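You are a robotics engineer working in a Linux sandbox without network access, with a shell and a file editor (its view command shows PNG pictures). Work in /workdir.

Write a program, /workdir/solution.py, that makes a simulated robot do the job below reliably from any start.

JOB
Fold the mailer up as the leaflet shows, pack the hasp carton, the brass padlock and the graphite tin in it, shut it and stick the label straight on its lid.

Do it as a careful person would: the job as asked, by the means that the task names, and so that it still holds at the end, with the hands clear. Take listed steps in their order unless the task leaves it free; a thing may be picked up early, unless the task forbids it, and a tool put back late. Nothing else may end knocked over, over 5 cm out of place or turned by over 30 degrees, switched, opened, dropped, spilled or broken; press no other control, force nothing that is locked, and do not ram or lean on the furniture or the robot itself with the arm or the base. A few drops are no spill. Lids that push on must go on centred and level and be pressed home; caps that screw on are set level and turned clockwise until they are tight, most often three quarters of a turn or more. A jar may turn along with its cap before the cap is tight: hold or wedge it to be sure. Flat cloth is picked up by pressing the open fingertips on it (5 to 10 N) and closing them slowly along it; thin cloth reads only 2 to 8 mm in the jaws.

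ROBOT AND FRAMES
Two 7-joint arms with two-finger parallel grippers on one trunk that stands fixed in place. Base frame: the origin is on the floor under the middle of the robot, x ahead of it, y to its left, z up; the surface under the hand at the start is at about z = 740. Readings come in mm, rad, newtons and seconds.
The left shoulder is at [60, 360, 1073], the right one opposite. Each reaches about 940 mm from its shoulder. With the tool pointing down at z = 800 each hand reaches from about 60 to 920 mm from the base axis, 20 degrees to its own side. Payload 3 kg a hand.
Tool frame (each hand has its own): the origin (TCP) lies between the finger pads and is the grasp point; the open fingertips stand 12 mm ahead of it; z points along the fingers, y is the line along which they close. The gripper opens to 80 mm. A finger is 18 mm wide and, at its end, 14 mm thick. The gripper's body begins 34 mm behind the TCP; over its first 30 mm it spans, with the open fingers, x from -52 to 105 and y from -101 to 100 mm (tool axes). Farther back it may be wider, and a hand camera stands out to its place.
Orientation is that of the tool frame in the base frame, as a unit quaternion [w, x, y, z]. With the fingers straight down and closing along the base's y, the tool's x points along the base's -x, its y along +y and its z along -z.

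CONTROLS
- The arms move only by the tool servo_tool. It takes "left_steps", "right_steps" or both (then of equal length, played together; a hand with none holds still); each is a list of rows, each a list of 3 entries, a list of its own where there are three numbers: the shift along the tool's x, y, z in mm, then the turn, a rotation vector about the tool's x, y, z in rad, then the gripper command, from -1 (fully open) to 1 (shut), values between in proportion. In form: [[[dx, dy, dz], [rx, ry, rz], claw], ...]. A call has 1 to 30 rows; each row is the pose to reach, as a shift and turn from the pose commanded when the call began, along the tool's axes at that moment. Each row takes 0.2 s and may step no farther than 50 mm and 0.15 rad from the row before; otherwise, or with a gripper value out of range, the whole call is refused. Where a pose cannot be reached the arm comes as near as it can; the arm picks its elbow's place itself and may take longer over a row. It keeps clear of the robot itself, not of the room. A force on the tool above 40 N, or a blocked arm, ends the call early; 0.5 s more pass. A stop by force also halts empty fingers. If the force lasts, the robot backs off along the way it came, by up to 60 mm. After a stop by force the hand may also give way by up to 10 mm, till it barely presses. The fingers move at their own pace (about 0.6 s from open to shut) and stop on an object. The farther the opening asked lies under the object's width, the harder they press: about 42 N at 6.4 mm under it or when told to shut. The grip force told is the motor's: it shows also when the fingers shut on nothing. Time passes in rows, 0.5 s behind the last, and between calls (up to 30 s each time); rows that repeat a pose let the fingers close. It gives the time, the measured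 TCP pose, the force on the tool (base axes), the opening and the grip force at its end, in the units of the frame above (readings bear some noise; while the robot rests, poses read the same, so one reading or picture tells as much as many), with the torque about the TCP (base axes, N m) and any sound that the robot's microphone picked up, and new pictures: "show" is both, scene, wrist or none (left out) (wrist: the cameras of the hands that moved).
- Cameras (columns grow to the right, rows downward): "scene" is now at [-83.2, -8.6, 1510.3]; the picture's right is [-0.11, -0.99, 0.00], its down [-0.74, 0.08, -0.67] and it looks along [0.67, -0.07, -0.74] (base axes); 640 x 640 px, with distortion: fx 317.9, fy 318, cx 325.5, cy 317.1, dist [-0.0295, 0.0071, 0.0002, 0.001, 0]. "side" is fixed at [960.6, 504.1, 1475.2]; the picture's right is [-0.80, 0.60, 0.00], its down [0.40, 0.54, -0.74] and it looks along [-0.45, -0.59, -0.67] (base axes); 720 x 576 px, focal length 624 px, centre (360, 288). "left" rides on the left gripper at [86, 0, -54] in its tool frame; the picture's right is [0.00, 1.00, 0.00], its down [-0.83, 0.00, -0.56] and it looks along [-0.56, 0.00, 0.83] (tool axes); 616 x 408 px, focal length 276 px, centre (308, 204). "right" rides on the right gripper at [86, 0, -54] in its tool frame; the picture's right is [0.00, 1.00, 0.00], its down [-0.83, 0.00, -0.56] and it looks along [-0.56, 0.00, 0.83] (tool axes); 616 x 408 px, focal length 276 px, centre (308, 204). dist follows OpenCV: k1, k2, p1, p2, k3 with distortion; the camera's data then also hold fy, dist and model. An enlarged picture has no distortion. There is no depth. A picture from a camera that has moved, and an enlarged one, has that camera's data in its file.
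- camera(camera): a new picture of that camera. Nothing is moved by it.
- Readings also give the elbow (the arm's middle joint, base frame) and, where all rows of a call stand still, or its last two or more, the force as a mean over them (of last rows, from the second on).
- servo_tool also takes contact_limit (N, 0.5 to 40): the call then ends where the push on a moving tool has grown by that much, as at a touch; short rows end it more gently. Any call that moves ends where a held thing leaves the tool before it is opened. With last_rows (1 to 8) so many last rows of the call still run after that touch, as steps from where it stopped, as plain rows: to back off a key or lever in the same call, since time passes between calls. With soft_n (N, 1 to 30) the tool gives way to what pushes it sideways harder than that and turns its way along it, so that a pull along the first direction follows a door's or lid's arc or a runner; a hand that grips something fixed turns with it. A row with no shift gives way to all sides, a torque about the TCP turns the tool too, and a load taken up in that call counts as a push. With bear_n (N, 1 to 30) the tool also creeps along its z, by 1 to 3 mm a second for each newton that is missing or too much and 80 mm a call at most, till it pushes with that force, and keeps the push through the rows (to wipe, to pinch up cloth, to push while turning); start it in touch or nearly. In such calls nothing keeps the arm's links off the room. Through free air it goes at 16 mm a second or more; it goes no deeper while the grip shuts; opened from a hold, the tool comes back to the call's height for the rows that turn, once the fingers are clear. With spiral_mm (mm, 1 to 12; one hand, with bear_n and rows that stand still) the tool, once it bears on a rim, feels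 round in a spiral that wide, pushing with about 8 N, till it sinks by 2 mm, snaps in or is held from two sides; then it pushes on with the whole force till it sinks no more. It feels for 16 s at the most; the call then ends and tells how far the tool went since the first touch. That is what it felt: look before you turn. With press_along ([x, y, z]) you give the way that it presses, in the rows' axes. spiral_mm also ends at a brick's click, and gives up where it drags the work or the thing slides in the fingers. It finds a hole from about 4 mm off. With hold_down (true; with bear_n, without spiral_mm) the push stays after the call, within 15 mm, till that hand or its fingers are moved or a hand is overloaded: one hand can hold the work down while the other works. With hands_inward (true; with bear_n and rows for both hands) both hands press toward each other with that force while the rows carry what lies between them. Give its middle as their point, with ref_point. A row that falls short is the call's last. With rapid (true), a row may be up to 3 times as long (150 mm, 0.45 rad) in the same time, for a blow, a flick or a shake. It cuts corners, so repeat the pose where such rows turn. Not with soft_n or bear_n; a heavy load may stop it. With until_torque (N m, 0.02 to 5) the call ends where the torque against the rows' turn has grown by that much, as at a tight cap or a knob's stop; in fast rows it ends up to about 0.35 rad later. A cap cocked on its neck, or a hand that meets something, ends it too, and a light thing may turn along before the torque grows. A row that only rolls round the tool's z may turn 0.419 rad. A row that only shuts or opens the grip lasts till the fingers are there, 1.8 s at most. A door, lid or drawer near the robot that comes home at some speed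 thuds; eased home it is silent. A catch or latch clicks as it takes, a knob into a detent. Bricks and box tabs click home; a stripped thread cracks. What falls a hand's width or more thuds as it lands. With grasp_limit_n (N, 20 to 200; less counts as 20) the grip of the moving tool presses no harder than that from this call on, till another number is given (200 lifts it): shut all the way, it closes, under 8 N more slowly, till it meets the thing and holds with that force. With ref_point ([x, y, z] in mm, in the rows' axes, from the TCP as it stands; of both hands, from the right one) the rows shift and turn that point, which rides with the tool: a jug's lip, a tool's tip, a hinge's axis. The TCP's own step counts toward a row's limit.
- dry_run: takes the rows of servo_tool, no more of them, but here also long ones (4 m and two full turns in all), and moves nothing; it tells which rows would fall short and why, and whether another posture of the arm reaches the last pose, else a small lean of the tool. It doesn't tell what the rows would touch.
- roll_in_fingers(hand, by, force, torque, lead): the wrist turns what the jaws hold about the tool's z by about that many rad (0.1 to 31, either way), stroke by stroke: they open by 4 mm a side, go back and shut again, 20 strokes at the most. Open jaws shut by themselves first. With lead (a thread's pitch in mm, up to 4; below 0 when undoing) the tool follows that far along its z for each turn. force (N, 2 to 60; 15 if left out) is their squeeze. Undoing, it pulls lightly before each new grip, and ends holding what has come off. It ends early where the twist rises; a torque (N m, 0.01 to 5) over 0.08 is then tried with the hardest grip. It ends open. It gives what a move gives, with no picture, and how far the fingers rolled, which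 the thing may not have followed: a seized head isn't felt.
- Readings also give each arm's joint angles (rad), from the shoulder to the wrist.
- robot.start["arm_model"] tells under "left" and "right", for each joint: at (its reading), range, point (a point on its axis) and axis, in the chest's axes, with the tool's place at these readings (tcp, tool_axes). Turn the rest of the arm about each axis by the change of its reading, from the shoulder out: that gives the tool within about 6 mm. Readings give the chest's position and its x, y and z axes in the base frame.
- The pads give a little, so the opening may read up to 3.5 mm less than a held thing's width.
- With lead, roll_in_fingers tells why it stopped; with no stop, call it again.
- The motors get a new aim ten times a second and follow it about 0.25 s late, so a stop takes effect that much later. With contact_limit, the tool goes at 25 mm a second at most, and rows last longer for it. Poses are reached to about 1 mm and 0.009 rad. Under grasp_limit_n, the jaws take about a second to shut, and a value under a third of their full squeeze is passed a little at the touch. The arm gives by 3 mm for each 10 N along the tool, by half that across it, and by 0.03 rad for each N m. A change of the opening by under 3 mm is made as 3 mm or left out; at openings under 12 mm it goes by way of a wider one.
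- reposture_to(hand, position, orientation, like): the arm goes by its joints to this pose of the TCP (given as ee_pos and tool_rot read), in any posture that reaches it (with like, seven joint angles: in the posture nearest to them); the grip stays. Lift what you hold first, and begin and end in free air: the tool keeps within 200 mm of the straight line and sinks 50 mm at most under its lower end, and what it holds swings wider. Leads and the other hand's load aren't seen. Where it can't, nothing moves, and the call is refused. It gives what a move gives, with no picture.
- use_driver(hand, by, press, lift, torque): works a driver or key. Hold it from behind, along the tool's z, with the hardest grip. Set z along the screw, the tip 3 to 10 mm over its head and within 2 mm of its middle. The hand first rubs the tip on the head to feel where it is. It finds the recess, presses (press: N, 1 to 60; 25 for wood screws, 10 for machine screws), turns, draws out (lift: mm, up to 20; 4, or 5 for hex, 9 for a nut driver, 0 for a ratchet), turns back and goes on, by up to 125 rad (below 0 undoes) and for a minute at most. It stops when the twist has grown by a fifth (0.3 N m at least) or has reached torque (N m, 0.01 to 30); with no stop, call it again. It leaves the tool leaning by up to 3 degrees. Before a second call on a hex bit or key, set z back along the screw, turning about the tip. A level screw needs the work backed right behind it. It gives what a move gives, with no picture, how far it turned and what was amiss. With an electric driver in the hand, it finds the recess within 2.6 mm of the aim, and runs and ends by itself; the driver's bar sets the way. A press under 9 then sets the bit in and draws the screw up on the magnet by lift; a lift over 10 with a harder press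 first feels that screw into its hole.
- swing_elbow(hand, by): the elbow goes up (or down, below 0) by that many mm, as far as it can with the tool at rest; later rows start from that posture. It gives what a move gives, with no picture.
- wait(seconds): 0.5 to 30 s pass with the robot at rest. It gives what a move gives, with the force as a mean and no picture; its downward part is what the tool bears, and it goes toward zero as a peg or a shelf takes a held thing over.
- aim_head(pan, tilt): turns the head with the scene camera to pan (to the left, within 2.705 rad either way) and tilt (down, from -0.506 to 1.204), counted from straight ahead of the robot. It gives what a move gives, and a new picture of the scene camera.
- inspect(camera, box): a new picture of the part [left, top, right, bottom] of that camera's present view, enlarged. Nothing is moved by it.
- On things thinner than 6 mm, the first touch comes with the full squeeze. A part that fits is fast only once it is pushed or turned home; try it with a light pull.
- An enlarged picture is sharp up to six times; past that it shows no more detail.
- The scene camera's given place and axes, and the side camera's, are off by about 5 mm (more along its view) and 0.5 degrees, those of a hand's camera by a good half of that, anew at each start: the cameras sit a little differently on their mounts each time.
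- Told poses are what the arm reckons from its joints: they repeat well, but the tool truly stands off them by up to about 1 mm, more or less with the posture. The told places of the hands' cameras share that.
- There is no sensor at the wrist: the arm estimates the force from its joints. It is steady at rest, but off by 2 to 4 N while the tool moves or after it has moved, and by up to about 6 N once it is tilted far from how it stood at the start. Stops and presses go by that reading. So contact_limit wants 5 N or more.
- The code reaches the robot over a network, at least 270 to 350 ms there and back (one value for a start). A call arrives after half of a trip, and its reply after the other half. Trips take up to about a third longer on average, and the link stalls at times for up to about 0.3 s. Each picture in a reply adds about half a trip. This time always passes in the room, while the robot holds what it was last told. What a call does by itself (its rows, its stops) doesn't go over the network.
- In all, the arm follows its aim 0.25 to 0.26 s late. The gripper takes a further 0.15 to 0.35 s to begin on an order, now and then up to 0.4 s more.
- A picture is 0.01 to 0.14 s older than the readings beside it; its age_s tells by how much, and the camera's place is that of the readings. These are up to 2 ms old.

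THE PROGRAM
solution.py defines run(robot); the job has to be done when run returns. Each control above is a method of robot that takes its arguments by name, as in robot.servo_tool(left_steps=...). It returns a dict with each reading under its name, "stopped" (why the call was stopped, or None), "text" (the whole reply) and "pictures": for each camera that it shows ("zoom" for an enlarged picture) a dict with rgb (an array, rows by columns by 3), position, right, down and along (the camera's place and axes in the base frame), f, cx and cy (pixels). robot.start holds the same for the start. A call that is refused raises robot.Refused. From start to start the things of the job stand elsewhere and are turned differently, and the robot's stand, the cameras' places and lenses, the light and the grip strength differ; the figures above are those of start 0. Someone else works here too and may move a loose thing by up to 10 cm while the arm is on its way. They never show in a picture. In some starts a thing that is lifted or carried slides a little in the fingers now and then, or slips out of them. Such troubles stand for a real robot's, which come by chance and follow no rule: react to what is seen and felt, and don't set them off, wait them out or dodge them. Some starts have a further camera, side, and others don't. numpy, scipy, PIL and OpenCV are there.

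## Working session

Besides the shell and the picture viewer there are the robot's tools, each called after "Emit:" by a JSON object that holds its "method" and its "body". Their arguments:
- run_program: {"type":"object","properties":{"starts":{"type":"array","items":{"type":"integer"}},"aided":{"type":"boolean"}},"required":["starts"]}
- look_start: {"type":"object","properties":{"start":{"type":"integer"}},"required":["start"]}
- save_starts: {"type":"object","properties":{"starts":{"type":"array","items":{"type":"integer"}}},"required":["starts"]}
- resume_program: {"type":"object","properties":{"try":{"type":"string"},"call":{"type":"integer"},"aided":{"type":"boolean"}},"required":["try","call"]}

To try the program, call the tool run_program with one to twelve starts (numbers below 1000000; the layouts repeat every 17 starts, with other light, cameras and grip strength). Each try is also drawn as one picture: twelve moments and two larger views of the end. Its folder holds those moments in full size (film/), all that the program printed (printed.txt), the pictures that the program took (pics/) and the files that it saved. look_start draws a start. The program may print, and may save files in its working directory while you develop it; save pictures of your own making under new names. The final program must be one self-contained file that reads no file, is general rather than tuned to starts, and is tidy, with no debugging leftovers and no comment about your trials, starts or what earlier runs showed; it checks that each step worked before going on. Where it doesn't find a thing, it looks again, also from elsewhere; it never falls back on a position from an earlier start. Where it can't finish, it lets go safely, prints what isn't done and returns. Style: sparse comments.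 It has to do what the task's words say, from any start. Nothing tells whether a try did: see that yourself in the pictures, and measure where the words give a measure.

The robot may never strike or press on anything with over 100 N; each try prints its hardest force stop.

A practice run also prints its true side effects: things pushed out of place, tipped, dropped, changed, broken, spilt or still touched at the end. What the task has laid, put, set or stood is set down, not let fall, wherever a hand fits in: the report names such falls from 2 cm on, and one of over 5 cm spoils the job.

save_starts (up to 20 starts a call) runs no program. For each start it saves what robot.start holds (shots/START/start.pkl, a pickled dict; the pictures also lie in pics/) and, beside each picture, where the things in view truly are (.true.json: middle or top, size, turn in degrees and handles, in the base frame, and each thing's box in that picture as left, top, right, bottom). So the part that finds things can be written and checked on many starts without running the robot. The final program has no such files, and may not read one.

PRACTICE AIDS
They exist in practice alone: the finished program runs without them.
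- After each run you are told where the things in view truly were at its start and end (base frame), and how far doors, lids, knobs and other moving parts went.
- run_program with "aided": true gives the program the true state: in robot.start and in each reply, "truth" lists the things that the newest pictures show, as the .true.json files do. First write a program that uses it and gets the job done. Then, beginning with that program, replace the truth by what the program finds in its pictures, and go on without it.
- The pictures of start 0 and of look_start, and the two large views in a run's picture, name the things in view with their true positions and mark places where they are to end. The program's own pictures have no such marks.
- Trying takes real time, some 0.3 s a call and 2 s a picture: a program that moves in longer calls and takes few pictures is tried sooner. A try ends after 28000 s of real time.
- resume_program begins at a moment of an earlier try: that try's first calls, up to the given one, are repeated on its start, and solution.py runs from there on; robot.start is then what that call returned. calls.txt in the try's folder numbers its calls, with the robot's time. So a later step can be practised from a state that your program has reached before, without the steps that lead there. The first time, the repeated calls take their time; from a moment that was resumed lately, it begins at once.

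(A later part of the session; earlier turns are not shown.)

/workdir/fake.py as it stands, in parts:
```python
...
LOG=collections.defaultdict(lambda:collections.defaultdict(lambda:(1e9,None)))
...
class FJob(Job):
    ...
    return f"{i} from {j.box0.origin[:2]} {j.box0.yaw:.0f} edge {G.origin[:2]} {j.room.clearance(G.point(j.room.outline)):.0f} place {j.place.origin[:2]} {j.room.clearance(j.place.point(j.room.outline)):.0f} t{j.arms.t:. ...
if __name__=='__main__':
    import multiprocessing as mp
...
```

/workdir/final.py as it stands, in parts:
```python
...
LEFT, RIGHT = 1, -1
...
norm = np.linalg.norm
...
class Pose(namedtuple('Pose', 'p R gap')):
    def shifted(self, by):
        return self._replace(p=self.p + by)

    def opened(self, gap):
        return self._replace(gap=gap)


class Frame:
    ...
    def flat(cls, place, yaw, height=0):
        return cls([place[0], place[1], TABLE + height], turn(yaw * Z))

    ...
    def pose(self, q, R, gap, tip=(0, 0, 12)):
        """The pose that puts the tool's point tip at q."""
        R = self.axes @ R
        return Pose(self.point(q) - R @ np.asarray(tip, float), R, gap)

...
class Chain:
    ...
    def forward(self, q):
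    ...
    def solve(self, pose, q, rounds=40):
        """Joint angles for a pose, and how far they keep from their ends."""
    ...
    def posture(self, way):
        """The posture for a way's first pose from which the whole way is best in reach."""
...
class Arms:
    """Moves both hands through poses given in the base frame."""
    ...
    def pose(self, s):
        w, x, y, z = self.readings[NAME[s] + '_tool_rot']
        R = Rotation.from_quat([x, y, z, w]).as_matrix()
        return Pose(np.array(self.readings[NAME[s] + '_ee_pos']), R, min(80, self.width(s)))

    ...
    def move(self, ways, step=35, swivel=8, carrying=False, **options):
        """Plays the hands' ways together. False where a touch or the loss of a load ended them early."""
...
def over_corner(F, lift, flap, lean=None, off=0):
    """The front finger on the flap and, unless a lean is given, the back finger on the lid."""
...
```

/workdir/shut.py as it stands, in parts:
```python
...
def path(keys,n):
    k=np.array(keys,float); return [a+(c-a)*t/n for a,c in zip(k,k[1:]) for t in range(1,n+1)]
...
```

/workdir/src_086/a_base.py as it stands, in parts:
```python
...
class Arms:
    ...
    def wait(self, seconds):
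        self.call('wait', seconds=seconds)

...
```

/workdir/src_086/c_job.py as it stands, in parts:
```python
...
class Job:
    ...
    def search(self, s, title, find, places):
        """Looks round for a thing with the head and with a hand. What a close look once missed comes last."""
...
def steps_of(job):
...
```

```bash
cd /workdir; sed -n 1096,1099p final.py; ./lv 087_start312 44 84 200; grep -n 'let_go' runs/087_start312/log.txt | cut -c1-190
```

```text
        self.expect(['front'], 80, 40, 0)
        move({LEFT: under(F)[1:]})
        move({LEFT: [under_front(F, u, z) for u, z in ((-105, -13), (-105, -5), (-104, 5), (-101, 16), (-96, 26))]
              + [against_front(F, a) for a in (*range(45, 136, 10), 143)]}, step=8)
 .[46] t86 approach:983<fold_front:1087 F 2 3 w 80.1 79.7 | [469, -153, 742] 1 0 
 fit[49] seen:850<look:860 len 1517 share 0.97 moved 0 0.2s err [-0.1 -0.5 -0.5] -0.1 
 .[50] t89 fold_front:1091 F 2 3 w 80.1 79.7 | [469, -153, 742] 1 0 
 ![51] t91 fold_front:1093 F 3 18 w 80.1 79.6 | [469, -152, 741] 1 0 
 ![52] t92 fold_front:1095 F 3 18 w 80.1 79.6 | [469, -152, 741] 1 0 
 ![53] t94 fold_front:1097 F 3 18 w 80.1 79.6 | [469, -152, 741] 1 0 
 ![54] t96 fold_front:1098 F 2 6 w 80.1 79.7 row 3 the force on the too| [471, -152, 742] 1 0 
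row 3 the force on the too
 .[55] t97 withdraw:968<clear_hands:974 F 3 4 w 80.1 79.6 | [471, -152, 741] 1 0 
 .[58] t105 withdraw:968<clear_hands:974 F 2 3 w 80.1 79.7 | [471, -152, 741] 1 0 
 fit[63] seen:850<look:860 len 2986 share 0.95 moved 2 0.3s err [-0.4 -1.6 0.5] -0.2 
 fit[63] seen:850<look:860 len 3040 share 0.98 moved 2 0.3s err [-0.4 -1.6 0.5] -0.2 
 fit[63] seen:850<look:860 len 3055 share 0.98 moved 2 0.3s err [-0.4 -1.6 0.5] -0.2 
 .[66] t123 approach:983<fold_front:1087 F 4 3 w 80.1 79.7 | [471, -152, 741] 1 0 
 fit[69] seen:850<look:860 len 1512 share 0.97 moved 0 0.3s err [-0.3 -1.6 0.5] -0.3 
 .[70] t126 fold_front:1091 F 2 3 w 80.1 79.7 | [471, -152, 741] 1 0 
 ![71] t128 fold_front:1093 F 2 15 w 80.1 79.6 | [471, -152, 741] 1 0 
 ![72] t129 fold_front:1095 F 2 18 w 80.1 79.6 | [471, -152, 741] 1 0 
 ![73] t131 fold_front:1097 F 3 19 w 80.1 79.6 | [471, -152, 741] 1 0 
 ![74] t138 fold_front:1098 F 11 14 w 79.7 79.6 | [473, -152, 741] 0 0 FW=136 RFE=-2
 ![76] t148 fold_front:1101 F 2 15 w 80.1 79.6 | [473, -152, 741] 0 0 FW=80
 .[79] t156 fold_front:1104 F 1 4 w 80.1 79.7 | [473, -152, 742] 0 0 FW=80
 fit[84] seen:850<look:860 len 3340 share 0.98 moved 3 0.2s err [0.1 -1.2 -0.5] 0.5 
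 fit[84] seen:850<look:860 len 3340 share 0.98 moved 3 0.2s err [0.1 -1.2 -0.5] 0.5 
 fit[84] seen:850<look:860 len 3014 share 0.94 moved 3 0.2s err [0.2 -1.2 -0.5] 0.5 
== 2 fold the back wall call 84 t164 real 173
92:  .[110] t221 serv let_go:1038<clear_hands:975 F 1 0 w 59.7 2.9 | [471.0, -154.0, 744.0] 0 1 FW=80 BW=74 L=-17
93:  .[111] t224 serv let_go:1042<clear_hands:975 F 1 1 w 59.7 50.0 | [471.0, -153.0, 741.0] 0 0 FW=80 BW=74 L=-17
94:  .[112] t226 serv withdraw:968<let_go:1043 F 1 1 w 59.7 50.0 | [471.0, -153.0, 741.0] 0 0 FW=80 BW=74 L=-17
127:  .[149] t297 serv let_go:1038<hold:1002 F 2 2 w 79.9 2.7 | [469.0, -152.0, 742.0] 0 0 FW=80 BW=72 L=-17 LFE=86 RWT=7
128:  .[150] t300 serv let_go:1042<hold:1002 F 2 1 w 79.9 49.8 | [469.0, -152.0, 741.0] 0 0 FW=80 BW=72 L=-17 LFE=86 RWT=7
129:  .[151] t302 serv withdraw:968<let_go:1043 F 2 1 w 79.9 49.8 | [469.0, -152.0, 741.0] 0 0 FW=80 BW=72 L=-17 LFE=86 RWT=7
171:  .[199] t393 serv let_go:1038<clamp_ears:1191 F 2 1 w 2.6 19.7 | [473.0, -152.0, 743.0] 0 1 FW=80 BW=72 L=-17 LFE=85 LBE=83 RFE=86
172:  .[200] t396 serv let_go:1042<clamp_ears:1191 F 1 1 w 49.6 19.7 | [482.0, -152.0, 741.0] 0 0 FW=80 BW=71 LFE=85 LBE=83 RFE=86 ROW=45
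173:  .[201] t398 serv withdraw:968<let_go:1043 F 2 1 w 49.6 19.7 | [482.0, -152.0, 741.0] 0 0 FW=80 BW=71 L=-17 LFE=85 LBE=83 RFE=86
259:  .[303] t590 serv let_go:1042<clear_hands:975 F 1 2 w 40.0 49.8 | [479.0, -153.0, 741.0] 0 0 FW=91 BW=90 LFE=90 LIW=91 RFE=90 RBE=90 ROW=90 RWT=89 RIW=90
260:  .[304] t591 serv withdraw:968<let_go:1043 F 2 2 w 40.0 49.8 | [479.0, -153.0, 741.0] 0 0 FW=91 BW=90 L=-29 TF=52 RFE=90 RBE=90 ROW=90 RWT=89 RIW=90
```

```bash
cd /workdir; cat > solution.py <<'E'
import cv2, numpy as np
def run(robot):
    s=robot.start
    print(s['text'][:900])
    for t in s.get('truth') or []:
        if t['name'] in('mailer','mailer front wall'): print(t)
    for c,box in(('right',[0,0,616,408]),):
        r=robot.camera(camera=c); cv2.imwrite('r.png',r['pictures'][c]['rgb'][...,::-1])
        for t in r.get('truth') or []:
            if t['name'] in('mailer','mailer front wall'): print(t)
    r=robot.camera(camera='left'); cv2.imwrite('l.png',r['pictures']['left']['rgb'][...,::-1])
    r=robot.wait(seconds=1); print(r['right_gripper_width'],r['right_ft_force'],r['right_ee_pos'])
E
```

```text
(no output)
```

Emit:
{"method": "resume_program", "body": {"try": "086_start312", "call": 131, "aided": true}}

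```text
start 312: the program ran to its end; ended at 259 s after 3 calls; force stops 1, the hardest at 40 N; side effects: lo box front is still touched; picture: runs/088_start312/film.png
truly, at the start (base frame, mm): mailer middle [514.0, -155.0, 741.0], turned -68.0 degrees; hasp carton middle [624.0, 150.0, 757.0], turned -93.0 degrees; mailer inside top [517.0, -153.0, 743.0], turned -68.0 degrees; brass padlock middle [555.0, 159.0, 757.0], turned -12.0 degrees; graphite tin middle [696.0, 142.0, 757.0], turned -96.0 degrees; label middle [523.0, -520.0, 816.0], turned -101.0 degrees; order board middle [624.0, 150.0, 744.0], turned -96.0 degrees; mailer left inner wall middle [445.0, 18.0, 741.0], turned to 0.0 degrees (shut 90.0, open 0.0); mailer right front ear middle [478.0, -293.0, 741.0], turned to -0.0 degrees (shut 90.0, open 0.0); mailer left back ear middle [549.0, -17.0, 741.0], turned to 0.0 degrees (shut 90.0, open 0.0); mailer left wall top middle [456.0, -11.0, 741.0], turned to 0.0 degrees (shut 90.0, open 0.0); mailer right outer wall middle [559.0, -269.0, 741.0], turned to -0.0 degrees (shut 90.0, open 0.0); mailer right wall top middle [571.0, -299.0, 741.0], turned to 0.0 degrees (shut 90.0, open 0.0); mailer left lid wing middle [634.0, 4.0, 741.0], turned to 0.0 degrees (shut 90.0, open 0.0); mailer left outer wall middle [468.0, -41.0, 741.0], turned to -0.0 degrees (shut 90.0, open 0.0); mailer right inner wall middle [583.0, -328.0, 741.0], turned to 0.0 degrees (shut 90.0, open 0.0)
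truly, at the end (base frame, mm): mailer middle [501.0, -161.0, 742.0], turned -90.0 degrees; hasp carton middle [624.0, 150.0, 757.0], turned -93.0 degrees; mailer inside top [505.0, -161.0, 743.0], turned -90.0 degrees; brass padlock middle [555.0, 159.0, 757.0], turned -12.0 degrees; graphite tin middle [696.0, 142.0, 757.0], turned -96.0 degrees; label middle [523.0, -520.0, 816.0], turned -101.0 degrees; mailer right front ear middle [439.0, -275.0, 769.0], turned to -1.3 degrees (shut 90.0, open 0.0); mailer front wall middle [440.0, -161.0, 770.0], turned to 80.9 degrees (shut 90.0, open 0.0); mailer right outer wall middle [501.0, -283.0, 742.0], turned to 0.8 degrees (shut 90.0, open 0.0); mailer right wall top middle [501.0, -315.0, 743.0], turned to 7.9 degrees (shut 90.0, open 0.0); mailer right inner wall middle [501.0, -347.0, 748.0], turned to 1.3 degrees (shut 90.0, open 0.0); mailer right back ear middle [566.0, -275.0, 768.0], turned to -0.7 degrees (shut 90.0, open 0.0); mailer back wall middle [566.0, -161.0, 769.0], turned to 72.5 degrees (shut 90.0, open 0.0); mailer left front ear middle [464.0, -69.0, 773.0], turned to 85.1 degrees (shut 90.0, open 0.0); mailer right lid wing middle [607.0, -264.0, 842.0], turned to 0.4 degrees (shut 90.0, open 0.0); mailer left back ear middle [542.0, -69.0, 775.0], turned to 86.6 degrees (shut 90.0, open 0.0)
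truly, parts that move: mailer left inner wall turns from 90 (shut) to 0 (open) degrees: 0 at the start, 0 to 0 on the way, -0 at the end; mailer right front ear turns from 90 (shut) to 0 (open) degrees: -0 at the start, -2.9 to -0 on the way, -1.3 at the end; mailer left back ear turns from 90 (shut) to 0 (open) degrees: 0 at the start, -6 to 149.9 on the way, 86.6 at the end; mailer left wall top turns from 90 (shut) to 0 (open) degrees: 0 at the start, 0 to 0.1 on the way, 0.1 at the end; mailer right outer wall turns from 90 (shut) to 0 (open) degrees: -0 at the start, -0 to 2.5 on the way, 0.8 at the end; mailer right wall top turns from 90 (shut) to 0 (open) degrees: 0 at the start, 0 to 18.2 on the way, 7.9 at the end; mailer left lid wing turns from 90 (shut) to 0 (open) degrees: 0 at the start, 0 to 1.8 on the way, 0.9 at the end; mailer left outer wall turns from 90 (shut) to 0 (open) degrees: -0 at the start, -0 to 1.6 on the way, 0.6 at the end
t: 256.4
left_ee_pos: [491.6, 157.4, 1040.1]
left_tool_rot: [-0.002, 0.707, 0.707, -0.001]
left_ft_force: [1.3, 0.9, -0.8]
left_wrist_torque: [-0.16, 0.23, -0.09]
left_gripper_width: 79.9
left_grip_force: 0.0
left_joint angles: [0.464, -0.173, -0.024, 2.349, -0.007, 0.969, -1.126]
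left_elbow: [85.1, 350.0, 1397.8]
right_ee_pos: [427.6, -233.3, 786.7]
right_tool_rot: [-0.06, 0.705, -0.704, 0.061]
right_ft_force: [0.4, 0.4, 1.0]
right_wrist_torque: [0.11, 0.11, -0.1]
right_gripper_width: 21.6
right_grip_force: 0.0
right_joint angles: [0.391, 0.291, -0.236, 2.71, -1.049, -0.044, -0.351]
right_elbow: [223.0, -314.1, 1352.8]
right joints allow a turn about the tool's z of: [4.363, -3.491]
chest position: [0.1, 0.1, 1073.1]
chest axes: [[1.0, 0.0, -0.0001], [0.0, 1.0, -0.0001], [0.0001, 0.0001, 1.0]]
head pan, tilt: [-0.112, 0.932]
stops so far: 1, the hardest at 40 N
stopped in row 5 (right h
{'name': 'mailer', 'centre': [501.0, -160.0, 742.0], 'size': [186.0, 113.0, 3.0], 'yaw': -90.0, 'tilt': 0, 'foot_top_z': [740.0, 743.0]}
{'name': 'mailer front wall', 'centre': [440.0, -160.0, 770.0], 'moves': 'turns', 'axis': [0.0, 1.0, 0.0], 'pivot': [444.0, -160.0, 742.0], 'now': 80.9, 'shut_open': [90.0, 0.0]}
{'name': 'mailer', 'centre': [501.0, -161.0, 742.0], 'size': [186.0, 113.0, 3.0], 'yaw': -90.0, 'tilt': 0, 'foot_top_z': [740.0, 743.0]}
{'name': 'mailer front wall', 'centre': [440.0, -161.0, 770.0], 'moves': 'turns', 'axis': [0.0, 1.0, 0.0], 'pivot': [444.0, -161.0, 742.0], 'now': 80.9, 'shut_open': [90.0, 0.0]}
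21.6 [0.6, 0.5, 0.8] [427.6, -233.4, 786.6]
```

```bash
cd /workdir; ls runs/088_start312; ./mont 2 616 runs/088_start312/r.png runs/088_start312/l.png; for d in runs/085_start3{00,01,02,03,04,05,06,07,08,09,10,11} runs/087_start312 runs/087_start320; do python3 - $d <<'E'
import sys,re
L=open(sys.argv[1]+'/log.txt').read().split('\n')
o=[]
prev=None
for i,l in enumerate(L):
    m=re.search(r'serv (\w+):(\d+)\S* F (\d+) (\d+) w (\S+) (\S+).*\| \[([-\d.]+), ([-\d.]+)',l)
    if not m: continue
    if m[1]=='let_go' and any(abs(float(m[k])-50)<1 for k in(5,6)) and prev:
        w=min(float(prev[5]),float(prev[6])); o.append(f"{w}:{float(m[7])-float(prev[7]):.0f}")
    prev=m
print(sys.argv[1][5:],*o)
E
done
```

```text
calls.txt
film
film.png
l.png
pics
printed.txt
r.png
solution.py
085_start300 2.9:1 2.9:0 2.6:10 2.6:9
085_start301 2.8:1 2.8:0 2.8:0 2.8:0
085_start302 2.9:0 2.6:-1 2.6:10 2.6:-10
085_start303 2.9:0 2.9:0 2.9:0 2.9:0
085_start304 2.9:0 2.9:0 2.6:-3 2.3:9
085_start305 2.9:0 2.9:0 2.6:10 2.4:10
085_start306 2.9:0 2.9:0 2.6:9 2.9:-1
085_start307 2.7:1 2.7:-1 2.7:0 2.4:9
085_start308 2.9:0 2.6:0 2.9:0 2.6:-10
085_start309 3.0:0 2.8:0 2.8:-1 2.8:0
085_start310 2.8:0 2.8:-1 2.9:0 2.8:0
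085_start311 2.9:-1 2.9:0 2.9:0 2.5:3 2.5:0 2.9:0
087_start312 2.9:0 2.7:0 2.6:9 2.6:8
087_start320 2.8:0 2.8:-1 2.8:0 2.9:0 2.8:0
```

View /workdir/tmp/a.png

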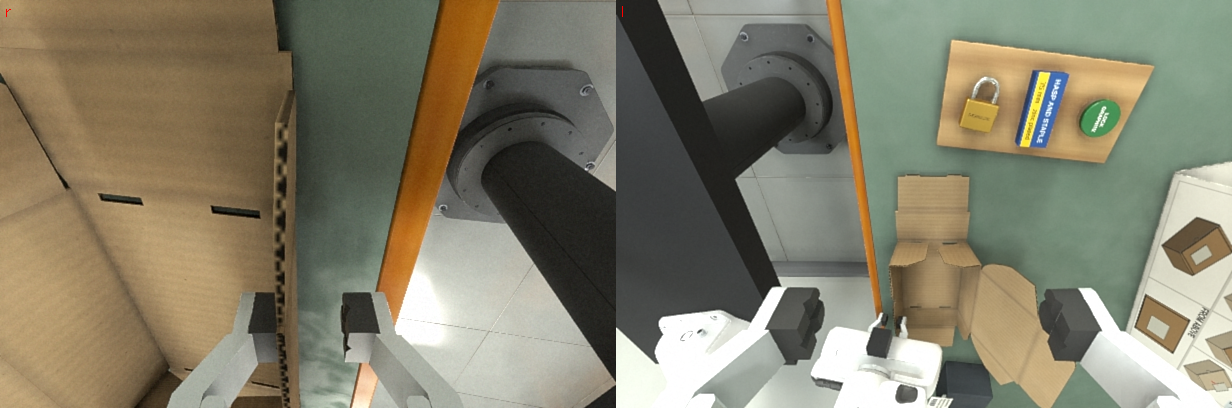

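```bash
cd /workdir; cat > solution.py <<'E'
import sys; sys.path.insert(0,'/workdir')
import numpy as np, pickle
from final import *
def run(robot):
    sys.stdout=open('log.txt','w',buffering=1)
    B=pickle.load(open('/workdir/shots/0/start.pkl','rb'))
    for k in('arm_model','chest position'): robot.start.setdefault(k,B[k])
    A=Arms(robot); s=RIGHT
    def st(tag):
        r=A.readings; T={t['name']:t for t in r.get('truth') or []}; m=T.get('mailer',{}); f=T.get('mailer front wall',{})
        print(tag,'p',r['right_ee_pos'],'F',r['right_ft_force'],'T',r['right_wrist_torque'],'w',r['right_gripper_width'],m.get('centre'),m.get('yaw'),m.get('tilt'),f.get('now'),(r['stopped'] or '')[:40])
    def mv(way,**o):
        try: A.move({s:way},**o)
        except Trouble as e: print('trouble',str(e)[:50])
    A.aim[s]=A.pose(s).opened(22); P=A.aim[s]; st('start')
    mv([P.shifted(5*X)]*2); st('inward 5')
    mv([P]*2); st('back')
    for d in range(1,14):
        mv([P.shifted(d*P.R[:,2])]*2); st(f'down {d}')
    mv([A.aim[s].opened(50)]*2); st('open')
E
```

```text
(no output)
```

Emit:
{"method": "resume_program", "body": {"try": "086_start312", "call": 131, "aided": true}}

```text
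start 312: the program ran to its end; ended at 277 s after 16 calls; force stops 1, the hardest at 40 N; side effects: none; picture: runs/089_start312/film.png
truly, at the start (base frame, mm): mailer middle [514.0, -155.0, 741.0], turned -68.0 degrees; hasp carton middle [624.0, 150.0, 757.0], turned -93.0 degrees; mailer inside top [517.0, -153.0, 743.0], turned -68.0 degrees; brass padlock middle [555.0, 159.0, 757.0], turned -12.0 degrees; graphite tin middle [696.0, 142.0, 757.0], turned -96.0 degrees; label middle [523.0, -520.0, 816.0], turned -101.0 degrees; order board middle [624.0, 150.0, 744.0], turned -96.0 degrees; mailer left inner wall middle [445.0, 18.0, 741.0], turned to 0.0 degrees (shut 90.0, open 0.0); mailer right front ear middle [478.0, -293.0, 741.0], turned to -0.0 degrees (shut 90.0, open 0.0); mailer left back ear middle [549.0, -17.0, 741.0], turned to 0.0 degrees (shut 90.0, open 0.0); mailer left wall top middle [456.0, -11.0, 741.0], turned to 0.0 degrees (shut 90.0, open 0.0); mailer right outer wall middle [559.0, -269.0, 741.0], turned to -0.0 degrees (shut 90.0, open 0.0); mailer right wall top middle [571.0, -299.0, 741.0], turned to 0.0 degrees (shut 90.0, open 0.0); mailer left lid wing middle [634.0, 4.0, 741.0], turned to 0.0 degrees (shut 90.0, open 0.0); mailer left outer wall middle [468.0, -41.0, 741.0], turned to -0.0 degrees (shut 90.0, open 0.0); mailer right inner wall middle [583.0, -328.0, 741.0], turned to 0.0 degrees (shut 90.0, open 0.0)
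truly, at the end (base frame, mm): mailer middle [502.0, -160.0, 741.0], turned -90.0 degrees; hasp carton middle [624.0, 150.0, 757.0], turned -93.0 degrees; mailer inside top [506.0, -160.0, 743.0], turned -90.0 degrees; brass padlock middle [555.0, 159.0, 757.0], turned -12.0 degrees; graphite tin middle [696.0, 142.0, 757.0], turned -96.0 degrees; label middle [523.0, -520.0, 816.0], turned -101.0 degrees; mailer right front ear middle [439.0, -275.0, 768.0], turned to -1.3 degrees (shut 90.0, open 0.0); mailer front wall middle [439.0, -160.0, 770.0], turned to 78.1 degrees (shut 90.0, open 0.0); mailer right outer wall middle [502.0, -283.0, 742.0], turned to 0.7 degrees (shut 90.0, open 0.0); mailer right wall top middle [502.0, -315.0, 743.0], turned to 7.9 degrees (shut 90.0, open 0.0); mailer right inner wall middle [501.0, -346.0, 748.0], turned to 1.3 degrees (shut 90.0, open 0.0); mailer right back ear middle [567.0, -275.0, 768.0], turned to -0.7 degrees (shut 90.0, open 0.0); mailer back wall middle [567.0, -160.0, 769.0], turned to 72.3 degrees (shut 90.0, open 0.0); mailer left front ear middle [464.0, -68.0, 774.0], turned to 85.1 degrees (shut 90.0, open 0.0); mailer right lid wing middle [608.0, -264.0, 842.0], turned to 0.4 degrees (shut 90.0, open 0.0); mailer left back ear middle [543.0, -69.0, 775.0], turned to 86.5 degrees (shut 90.0, open 0.0)
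truly, parts that move: mailer left inner wall turns from 90 (shut) to 0 (open) degrees: 0 at the start, 0 to 0 on the way, 0 at the end; mailer right front ear turns from 90 (shut) to 0 (open) degrees: -0 at the start, -1.3 to -0 on the way, -1.3 at the end; mailer left back ear turns from 90 (shut) to 0 (open) degrees: 0 at the start, 0 to 86.6 on the way, 86.5 at the end; mailer left wall top turns from 90 (shut) to 0 (open) degrees: 0 at the start, 0 to 0 on the way, 0 at the end; mailer right outer wall turns from 90 (shut) to 0 (open) degrees: -0 at the start, -0 to 0.8 on the way, 0.7 at the end; mailer right wall top turns from 90 (shut) to 0 (open) degrees: 0 at the start, 0 to 7.9 on the way, 7.9 at the end; mailer left lid wing turns from 90 (shut) to 0 (open) degrees: 0 at the start, 0 to 0 on the way, 0 at the end; mailer left outer wall turns from 90 (shut) to 0 (open) degrees: -0 at the start, -0 to -0 on the way, -0 at the end
```

```bash
cd /workdir; cat runs/089*/log.txt | cut -c1-170
```

```text
start p [427.6, -233.3, 786.7] F [0.4, 0.4, 1.0] T [0.11, 0.11, -0.1] w 21.6 [501.0, -160.0, 742.0] -90.0 0 80.9 stopped in row 5 (right hand): the force
inward 5 p [432.7, -233.6, 786.8] F [0.4, -0.3, -0.2] T [-0.01, 0.13, 0.01] w 21.6 [505.0, -161.0, 742.0] -90.0 0 80.9 
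back p [427.5, -233.2, 786.9] F [1.0, 0.2, 0.2] T [-0.01, -0.09, -0.01] w 21.6 [502.0, -160.0, 741.0] -90.0 0 79.2 
down 1 p [428.0, -233.4, 785.6] F [0.8, 0.4, -0.2] T [0.03, -0.01, -0.03] w 21.6 [502.0, -160.0, 741.0] -90.0 0 79.1 
down 2 p [427.9, -233.6, 784.7] F [0.6, 0.3, 1.2] T [-0.01, -0.01, 0.04] w 21.6 [502.0, -160.0, 741.0] -90.0 0 78.6 
down 3 p [428.6, -233.5, 783.7] F [0.5, 0.2, 2.0] T [0.1, 0.09, -0.04] w 21.6 [502.0, -160.0, 741.0] -90.0 0 78.1 
down 4 p [428.4, -233.5, 782.5] F [-0.4, 0.2, 1.0] T [0.07, 0.0, -0.03] w 21.6 [502.0, -160.0, 741.0] -90.0 0 78.1 
down 5 p [428.6, -233.8, 781.6] F [0.4, -0.6, 0.4] T [0.08, 0.13, -0.04] w 21.6 [502.0, -160.0, 741.0] -90.0 0 78.1 
down 6 p [428.6, -233.4, 780.6] F [-0.3, -0.2, 0.3] T [0.12, -0.04, -0.06] w 21.6 [502.0, -160.0, 741.0] -90.0 0 78.1 
down 7 p [428.6, -233.5, 779.7] F [0.0, 0.7, 0.5] T [0.13, 0.01, -0.07] w 21.6 [502.0, -160.0, 741.0] -90.0 0 78.1 
down 8 p [429.3, -233.5, 778.5] F [-0.5, 0.0, 0.8] T [0.08, 0.06, -0.07] w 21.6 [502.0, -160.0, 741.0] -90.0 0 78.1 
down 9 p [429.5, -233.6, 777.6] F [-0.1, 0.2, 0.9] T [0.09, 0.1, -0.02] w 21.6 [502.0, -160.0, 741.0] -90.0 0 78.1 
down 10 p [429.8, -233.6, 776.6] F [-1.2, 0.1, 1.4] T [0.0, -0.08, 0.0] w 21.6 [502.0, -160.0, 741.0] -90.0 0 78.1 
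down 11 p [429.4, -233.6, 775.7] F [-0.7, -0.4, 0.7] T [0.04, -0.01, -0.02] w 21.6 [502.0, -160.0, 741.0] -90.0 0 78.1 
down 12 p [429.6, -233.6, 774.7] F [-0.4, 0.5, 0.0] T [-0.06, 0.06, -0.02] w 21.6 [502.0, -160.0, 741.0] -90.0 0 78.1 
down 13 p [429.6, -233.6, 773.7] F [-0.3, 0.0, -0.2] T [-0.05, -0.03, -0.03] w 21.6 [502.0, -160.0, 741.0] -90.0 0 78.1 
open p [429.5, -233.5, 773.7] F [0.0, 0.2, -0.2] T [-0.07, 0.01, -0.04] w 49.6 [502.0, -160.0, 741.0] -90.0 0 78.1 
```

```bash
cd /workdir; cat runs/086_start320/printed.txt | cut -c1-150; for d in runs/085_start3{00,01,02,03,04,05,06,07,08,09,10,11}; do grep -m1 'serv approach:9..<shut' $d/log.txt | sed -E 's/.*\| (\[[^]]*\]).*(L=[-0-9]+ TF=[0-9]+).*/\1 \2/' ; done | tr '\n' ' '; cat > tmp/reach.py <<'E'
import sys,pickle; sys.path.insert(0,'/workdir')
from final import *
import final as fi
class R: pass
r=R(); r.start=pickle.load(open('/workdir/shots/14/start.pkl','rb')); A=Arms(r); C=A.chains[LEFT]
np.set_printoptions(precision=2,suppress=True,linewidth=200)
print('first pose / second margins')
for x in (440,470,500,530,560):
    o=[]
    for y in (-60,-100,-140,-180,-220):
        F=Frame.flat((x,y),0)
        way=[over_corner(F,119,57,8,12).shifted(40*Z),over_corner(F,34,108)]
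        m,q=C.posture(way); q,m1=C.solve(way[0],q,80); p=C.forward(q)[0]
        o.append(f'{m1:.2f}/{norm(p-way[0].p):.0f}')
    print(x,*o)
print(way[0].p-F.origin)
E
python3 tmp/reach.py
```

```text
the left hand fell short of a pose
the left hand fell short of a pose
the left hand fell short of a pose
the left hand fell short of a pose
the left hand fell short of a pose
Not done: shut the lid; stick the label
[501.0, -111.0, 741.0] L=-27 TF=52 [467.0, -118.0, 741.0] L=-28 TF=53 [513.0, -2.0, 741.0] L=-28 TF=52 [471.0, -172.0, 741.0] L=-28 TF=53 [501.0, -73.0, 741.0] L=-27 TF=51 [531.0, -84.0, 741.0] L=-26 TF=51 [488.0, -76.0, 741.0] L=-28 TF=53 [488.0, -38.0, 741.0] L=-28 TF=53 [479.0, -79.0, 741.0] L=-28 TF=52 [480.0, -93.0, 741.0] L=-28 TF=52 [489.0, -65.0, 741.0] L=-28 TF=52 [458.0, -39.0, 741.0] L=-27 TF=51 first pose / second margins
440 1.20/0 1.11/0 1.01/0 0.87/0 0.33/2
470 1.11/0 1.02/0 0.90/0 0.58/0 0.29/25
500 1.02/0 0.91/0 0.66/0 0.28/19 -0.15/43
530 0.90/0 0.66/0 0.35/18 0.06/40 -0.37/63
560 0.61/0 0.34/19 0.03/39 -0.29/60 -0.60/79
[142.02   0.   235.16]
```

```bash
cd /workdir; cat > tmp/grid.py <<'E'
import sys; sys.path.insert(0,'/workdir')
import fake, final as fi
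from fake import *
fake.COLL=False
fi.carton_offset=lambda *a:0
def one(a):
    i,x,y=a
    fake.LOG.clear(); j=FJob(i); S=steps_of(j); S[0][1](); S[1][1](); fake.LOG.clear()
    j.place=Frame.flat((x,y),0)
    for n,st in S[2:]: st()
    bad=[f"{k.replace(' ','')[:44]}={v['reach'][0]:.2f}" for k,v in fake.LOG.items() if v['reach'][0]<0.0]
    return f'{x},{y}: '+' '.join(bad)
if __name__=='__main__':
    import multiprocessing as mp
    with mp.Pool(2) as P:
        for t in P.imap(one,[(14,500,-180),(14,530,-200),(14,560,-120),(14,440,-230),(12,400,-60),(2,520,40),(2,560,0),(2,430,60)]): print(t,flush=True)
E
time python3 tmp/grid.py
```

```text
500,-180: approach:983<shut:1386=-0.11
530,-200: fold_back:1125=-0.29 fold_back:1126=-0.31 fold_back:1130=-8.67 fold_back:1132=-7.84 fold_back:1133=-3.59 withdraw:968<clear_hands:974<fold_back:1134=-4.58 ready:949<park:958<withdraw:969=-10.10 approach:983<shut:1386=-0.10 shut:1389=-0.03 shut:1390=-5.78 shut:1391=-6.31 shut:1394=-6.78 shut:1395=-6.42 shut:1397=-5.57 shut:1399=-7.23 ready:949<park:958<shut:1401=-9.20
560,-120: ready:955<fold_back:1123=-5.70 fold_back:1125=-9.34 fold_back:1126=-5.89 fold_back:1130=-8.85 fold_back:1132=-8.58 fold_back:1133=-8.58 withdraw:968<clear_hands:974<fold_back:1134=-8.90 ready:949<park:958<withdraw:969=-7.73 approach:983<shut:1386=-0.17 shut:1389=-0.10 shut:1390=-6.30 shut:1391=-6.91 shut:1394=-7.83 shut:1395=-7.44 shut:1397=-6.38 shut:1399=-7.56 ready:949<park:958<shut:1401=-9.27
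440,-230: ready:949<park:958<withdraw:969=-0.22 approach:983<hold:1008<fold_ears:1140=-0.07 withdraw:968<let_go:1043<hold:1002=-0.61
400,-60: 
520,40: 
560,0: 
430,60: 
real	0m24.954s
user	0m46.906s
sys	0m0.322s
```

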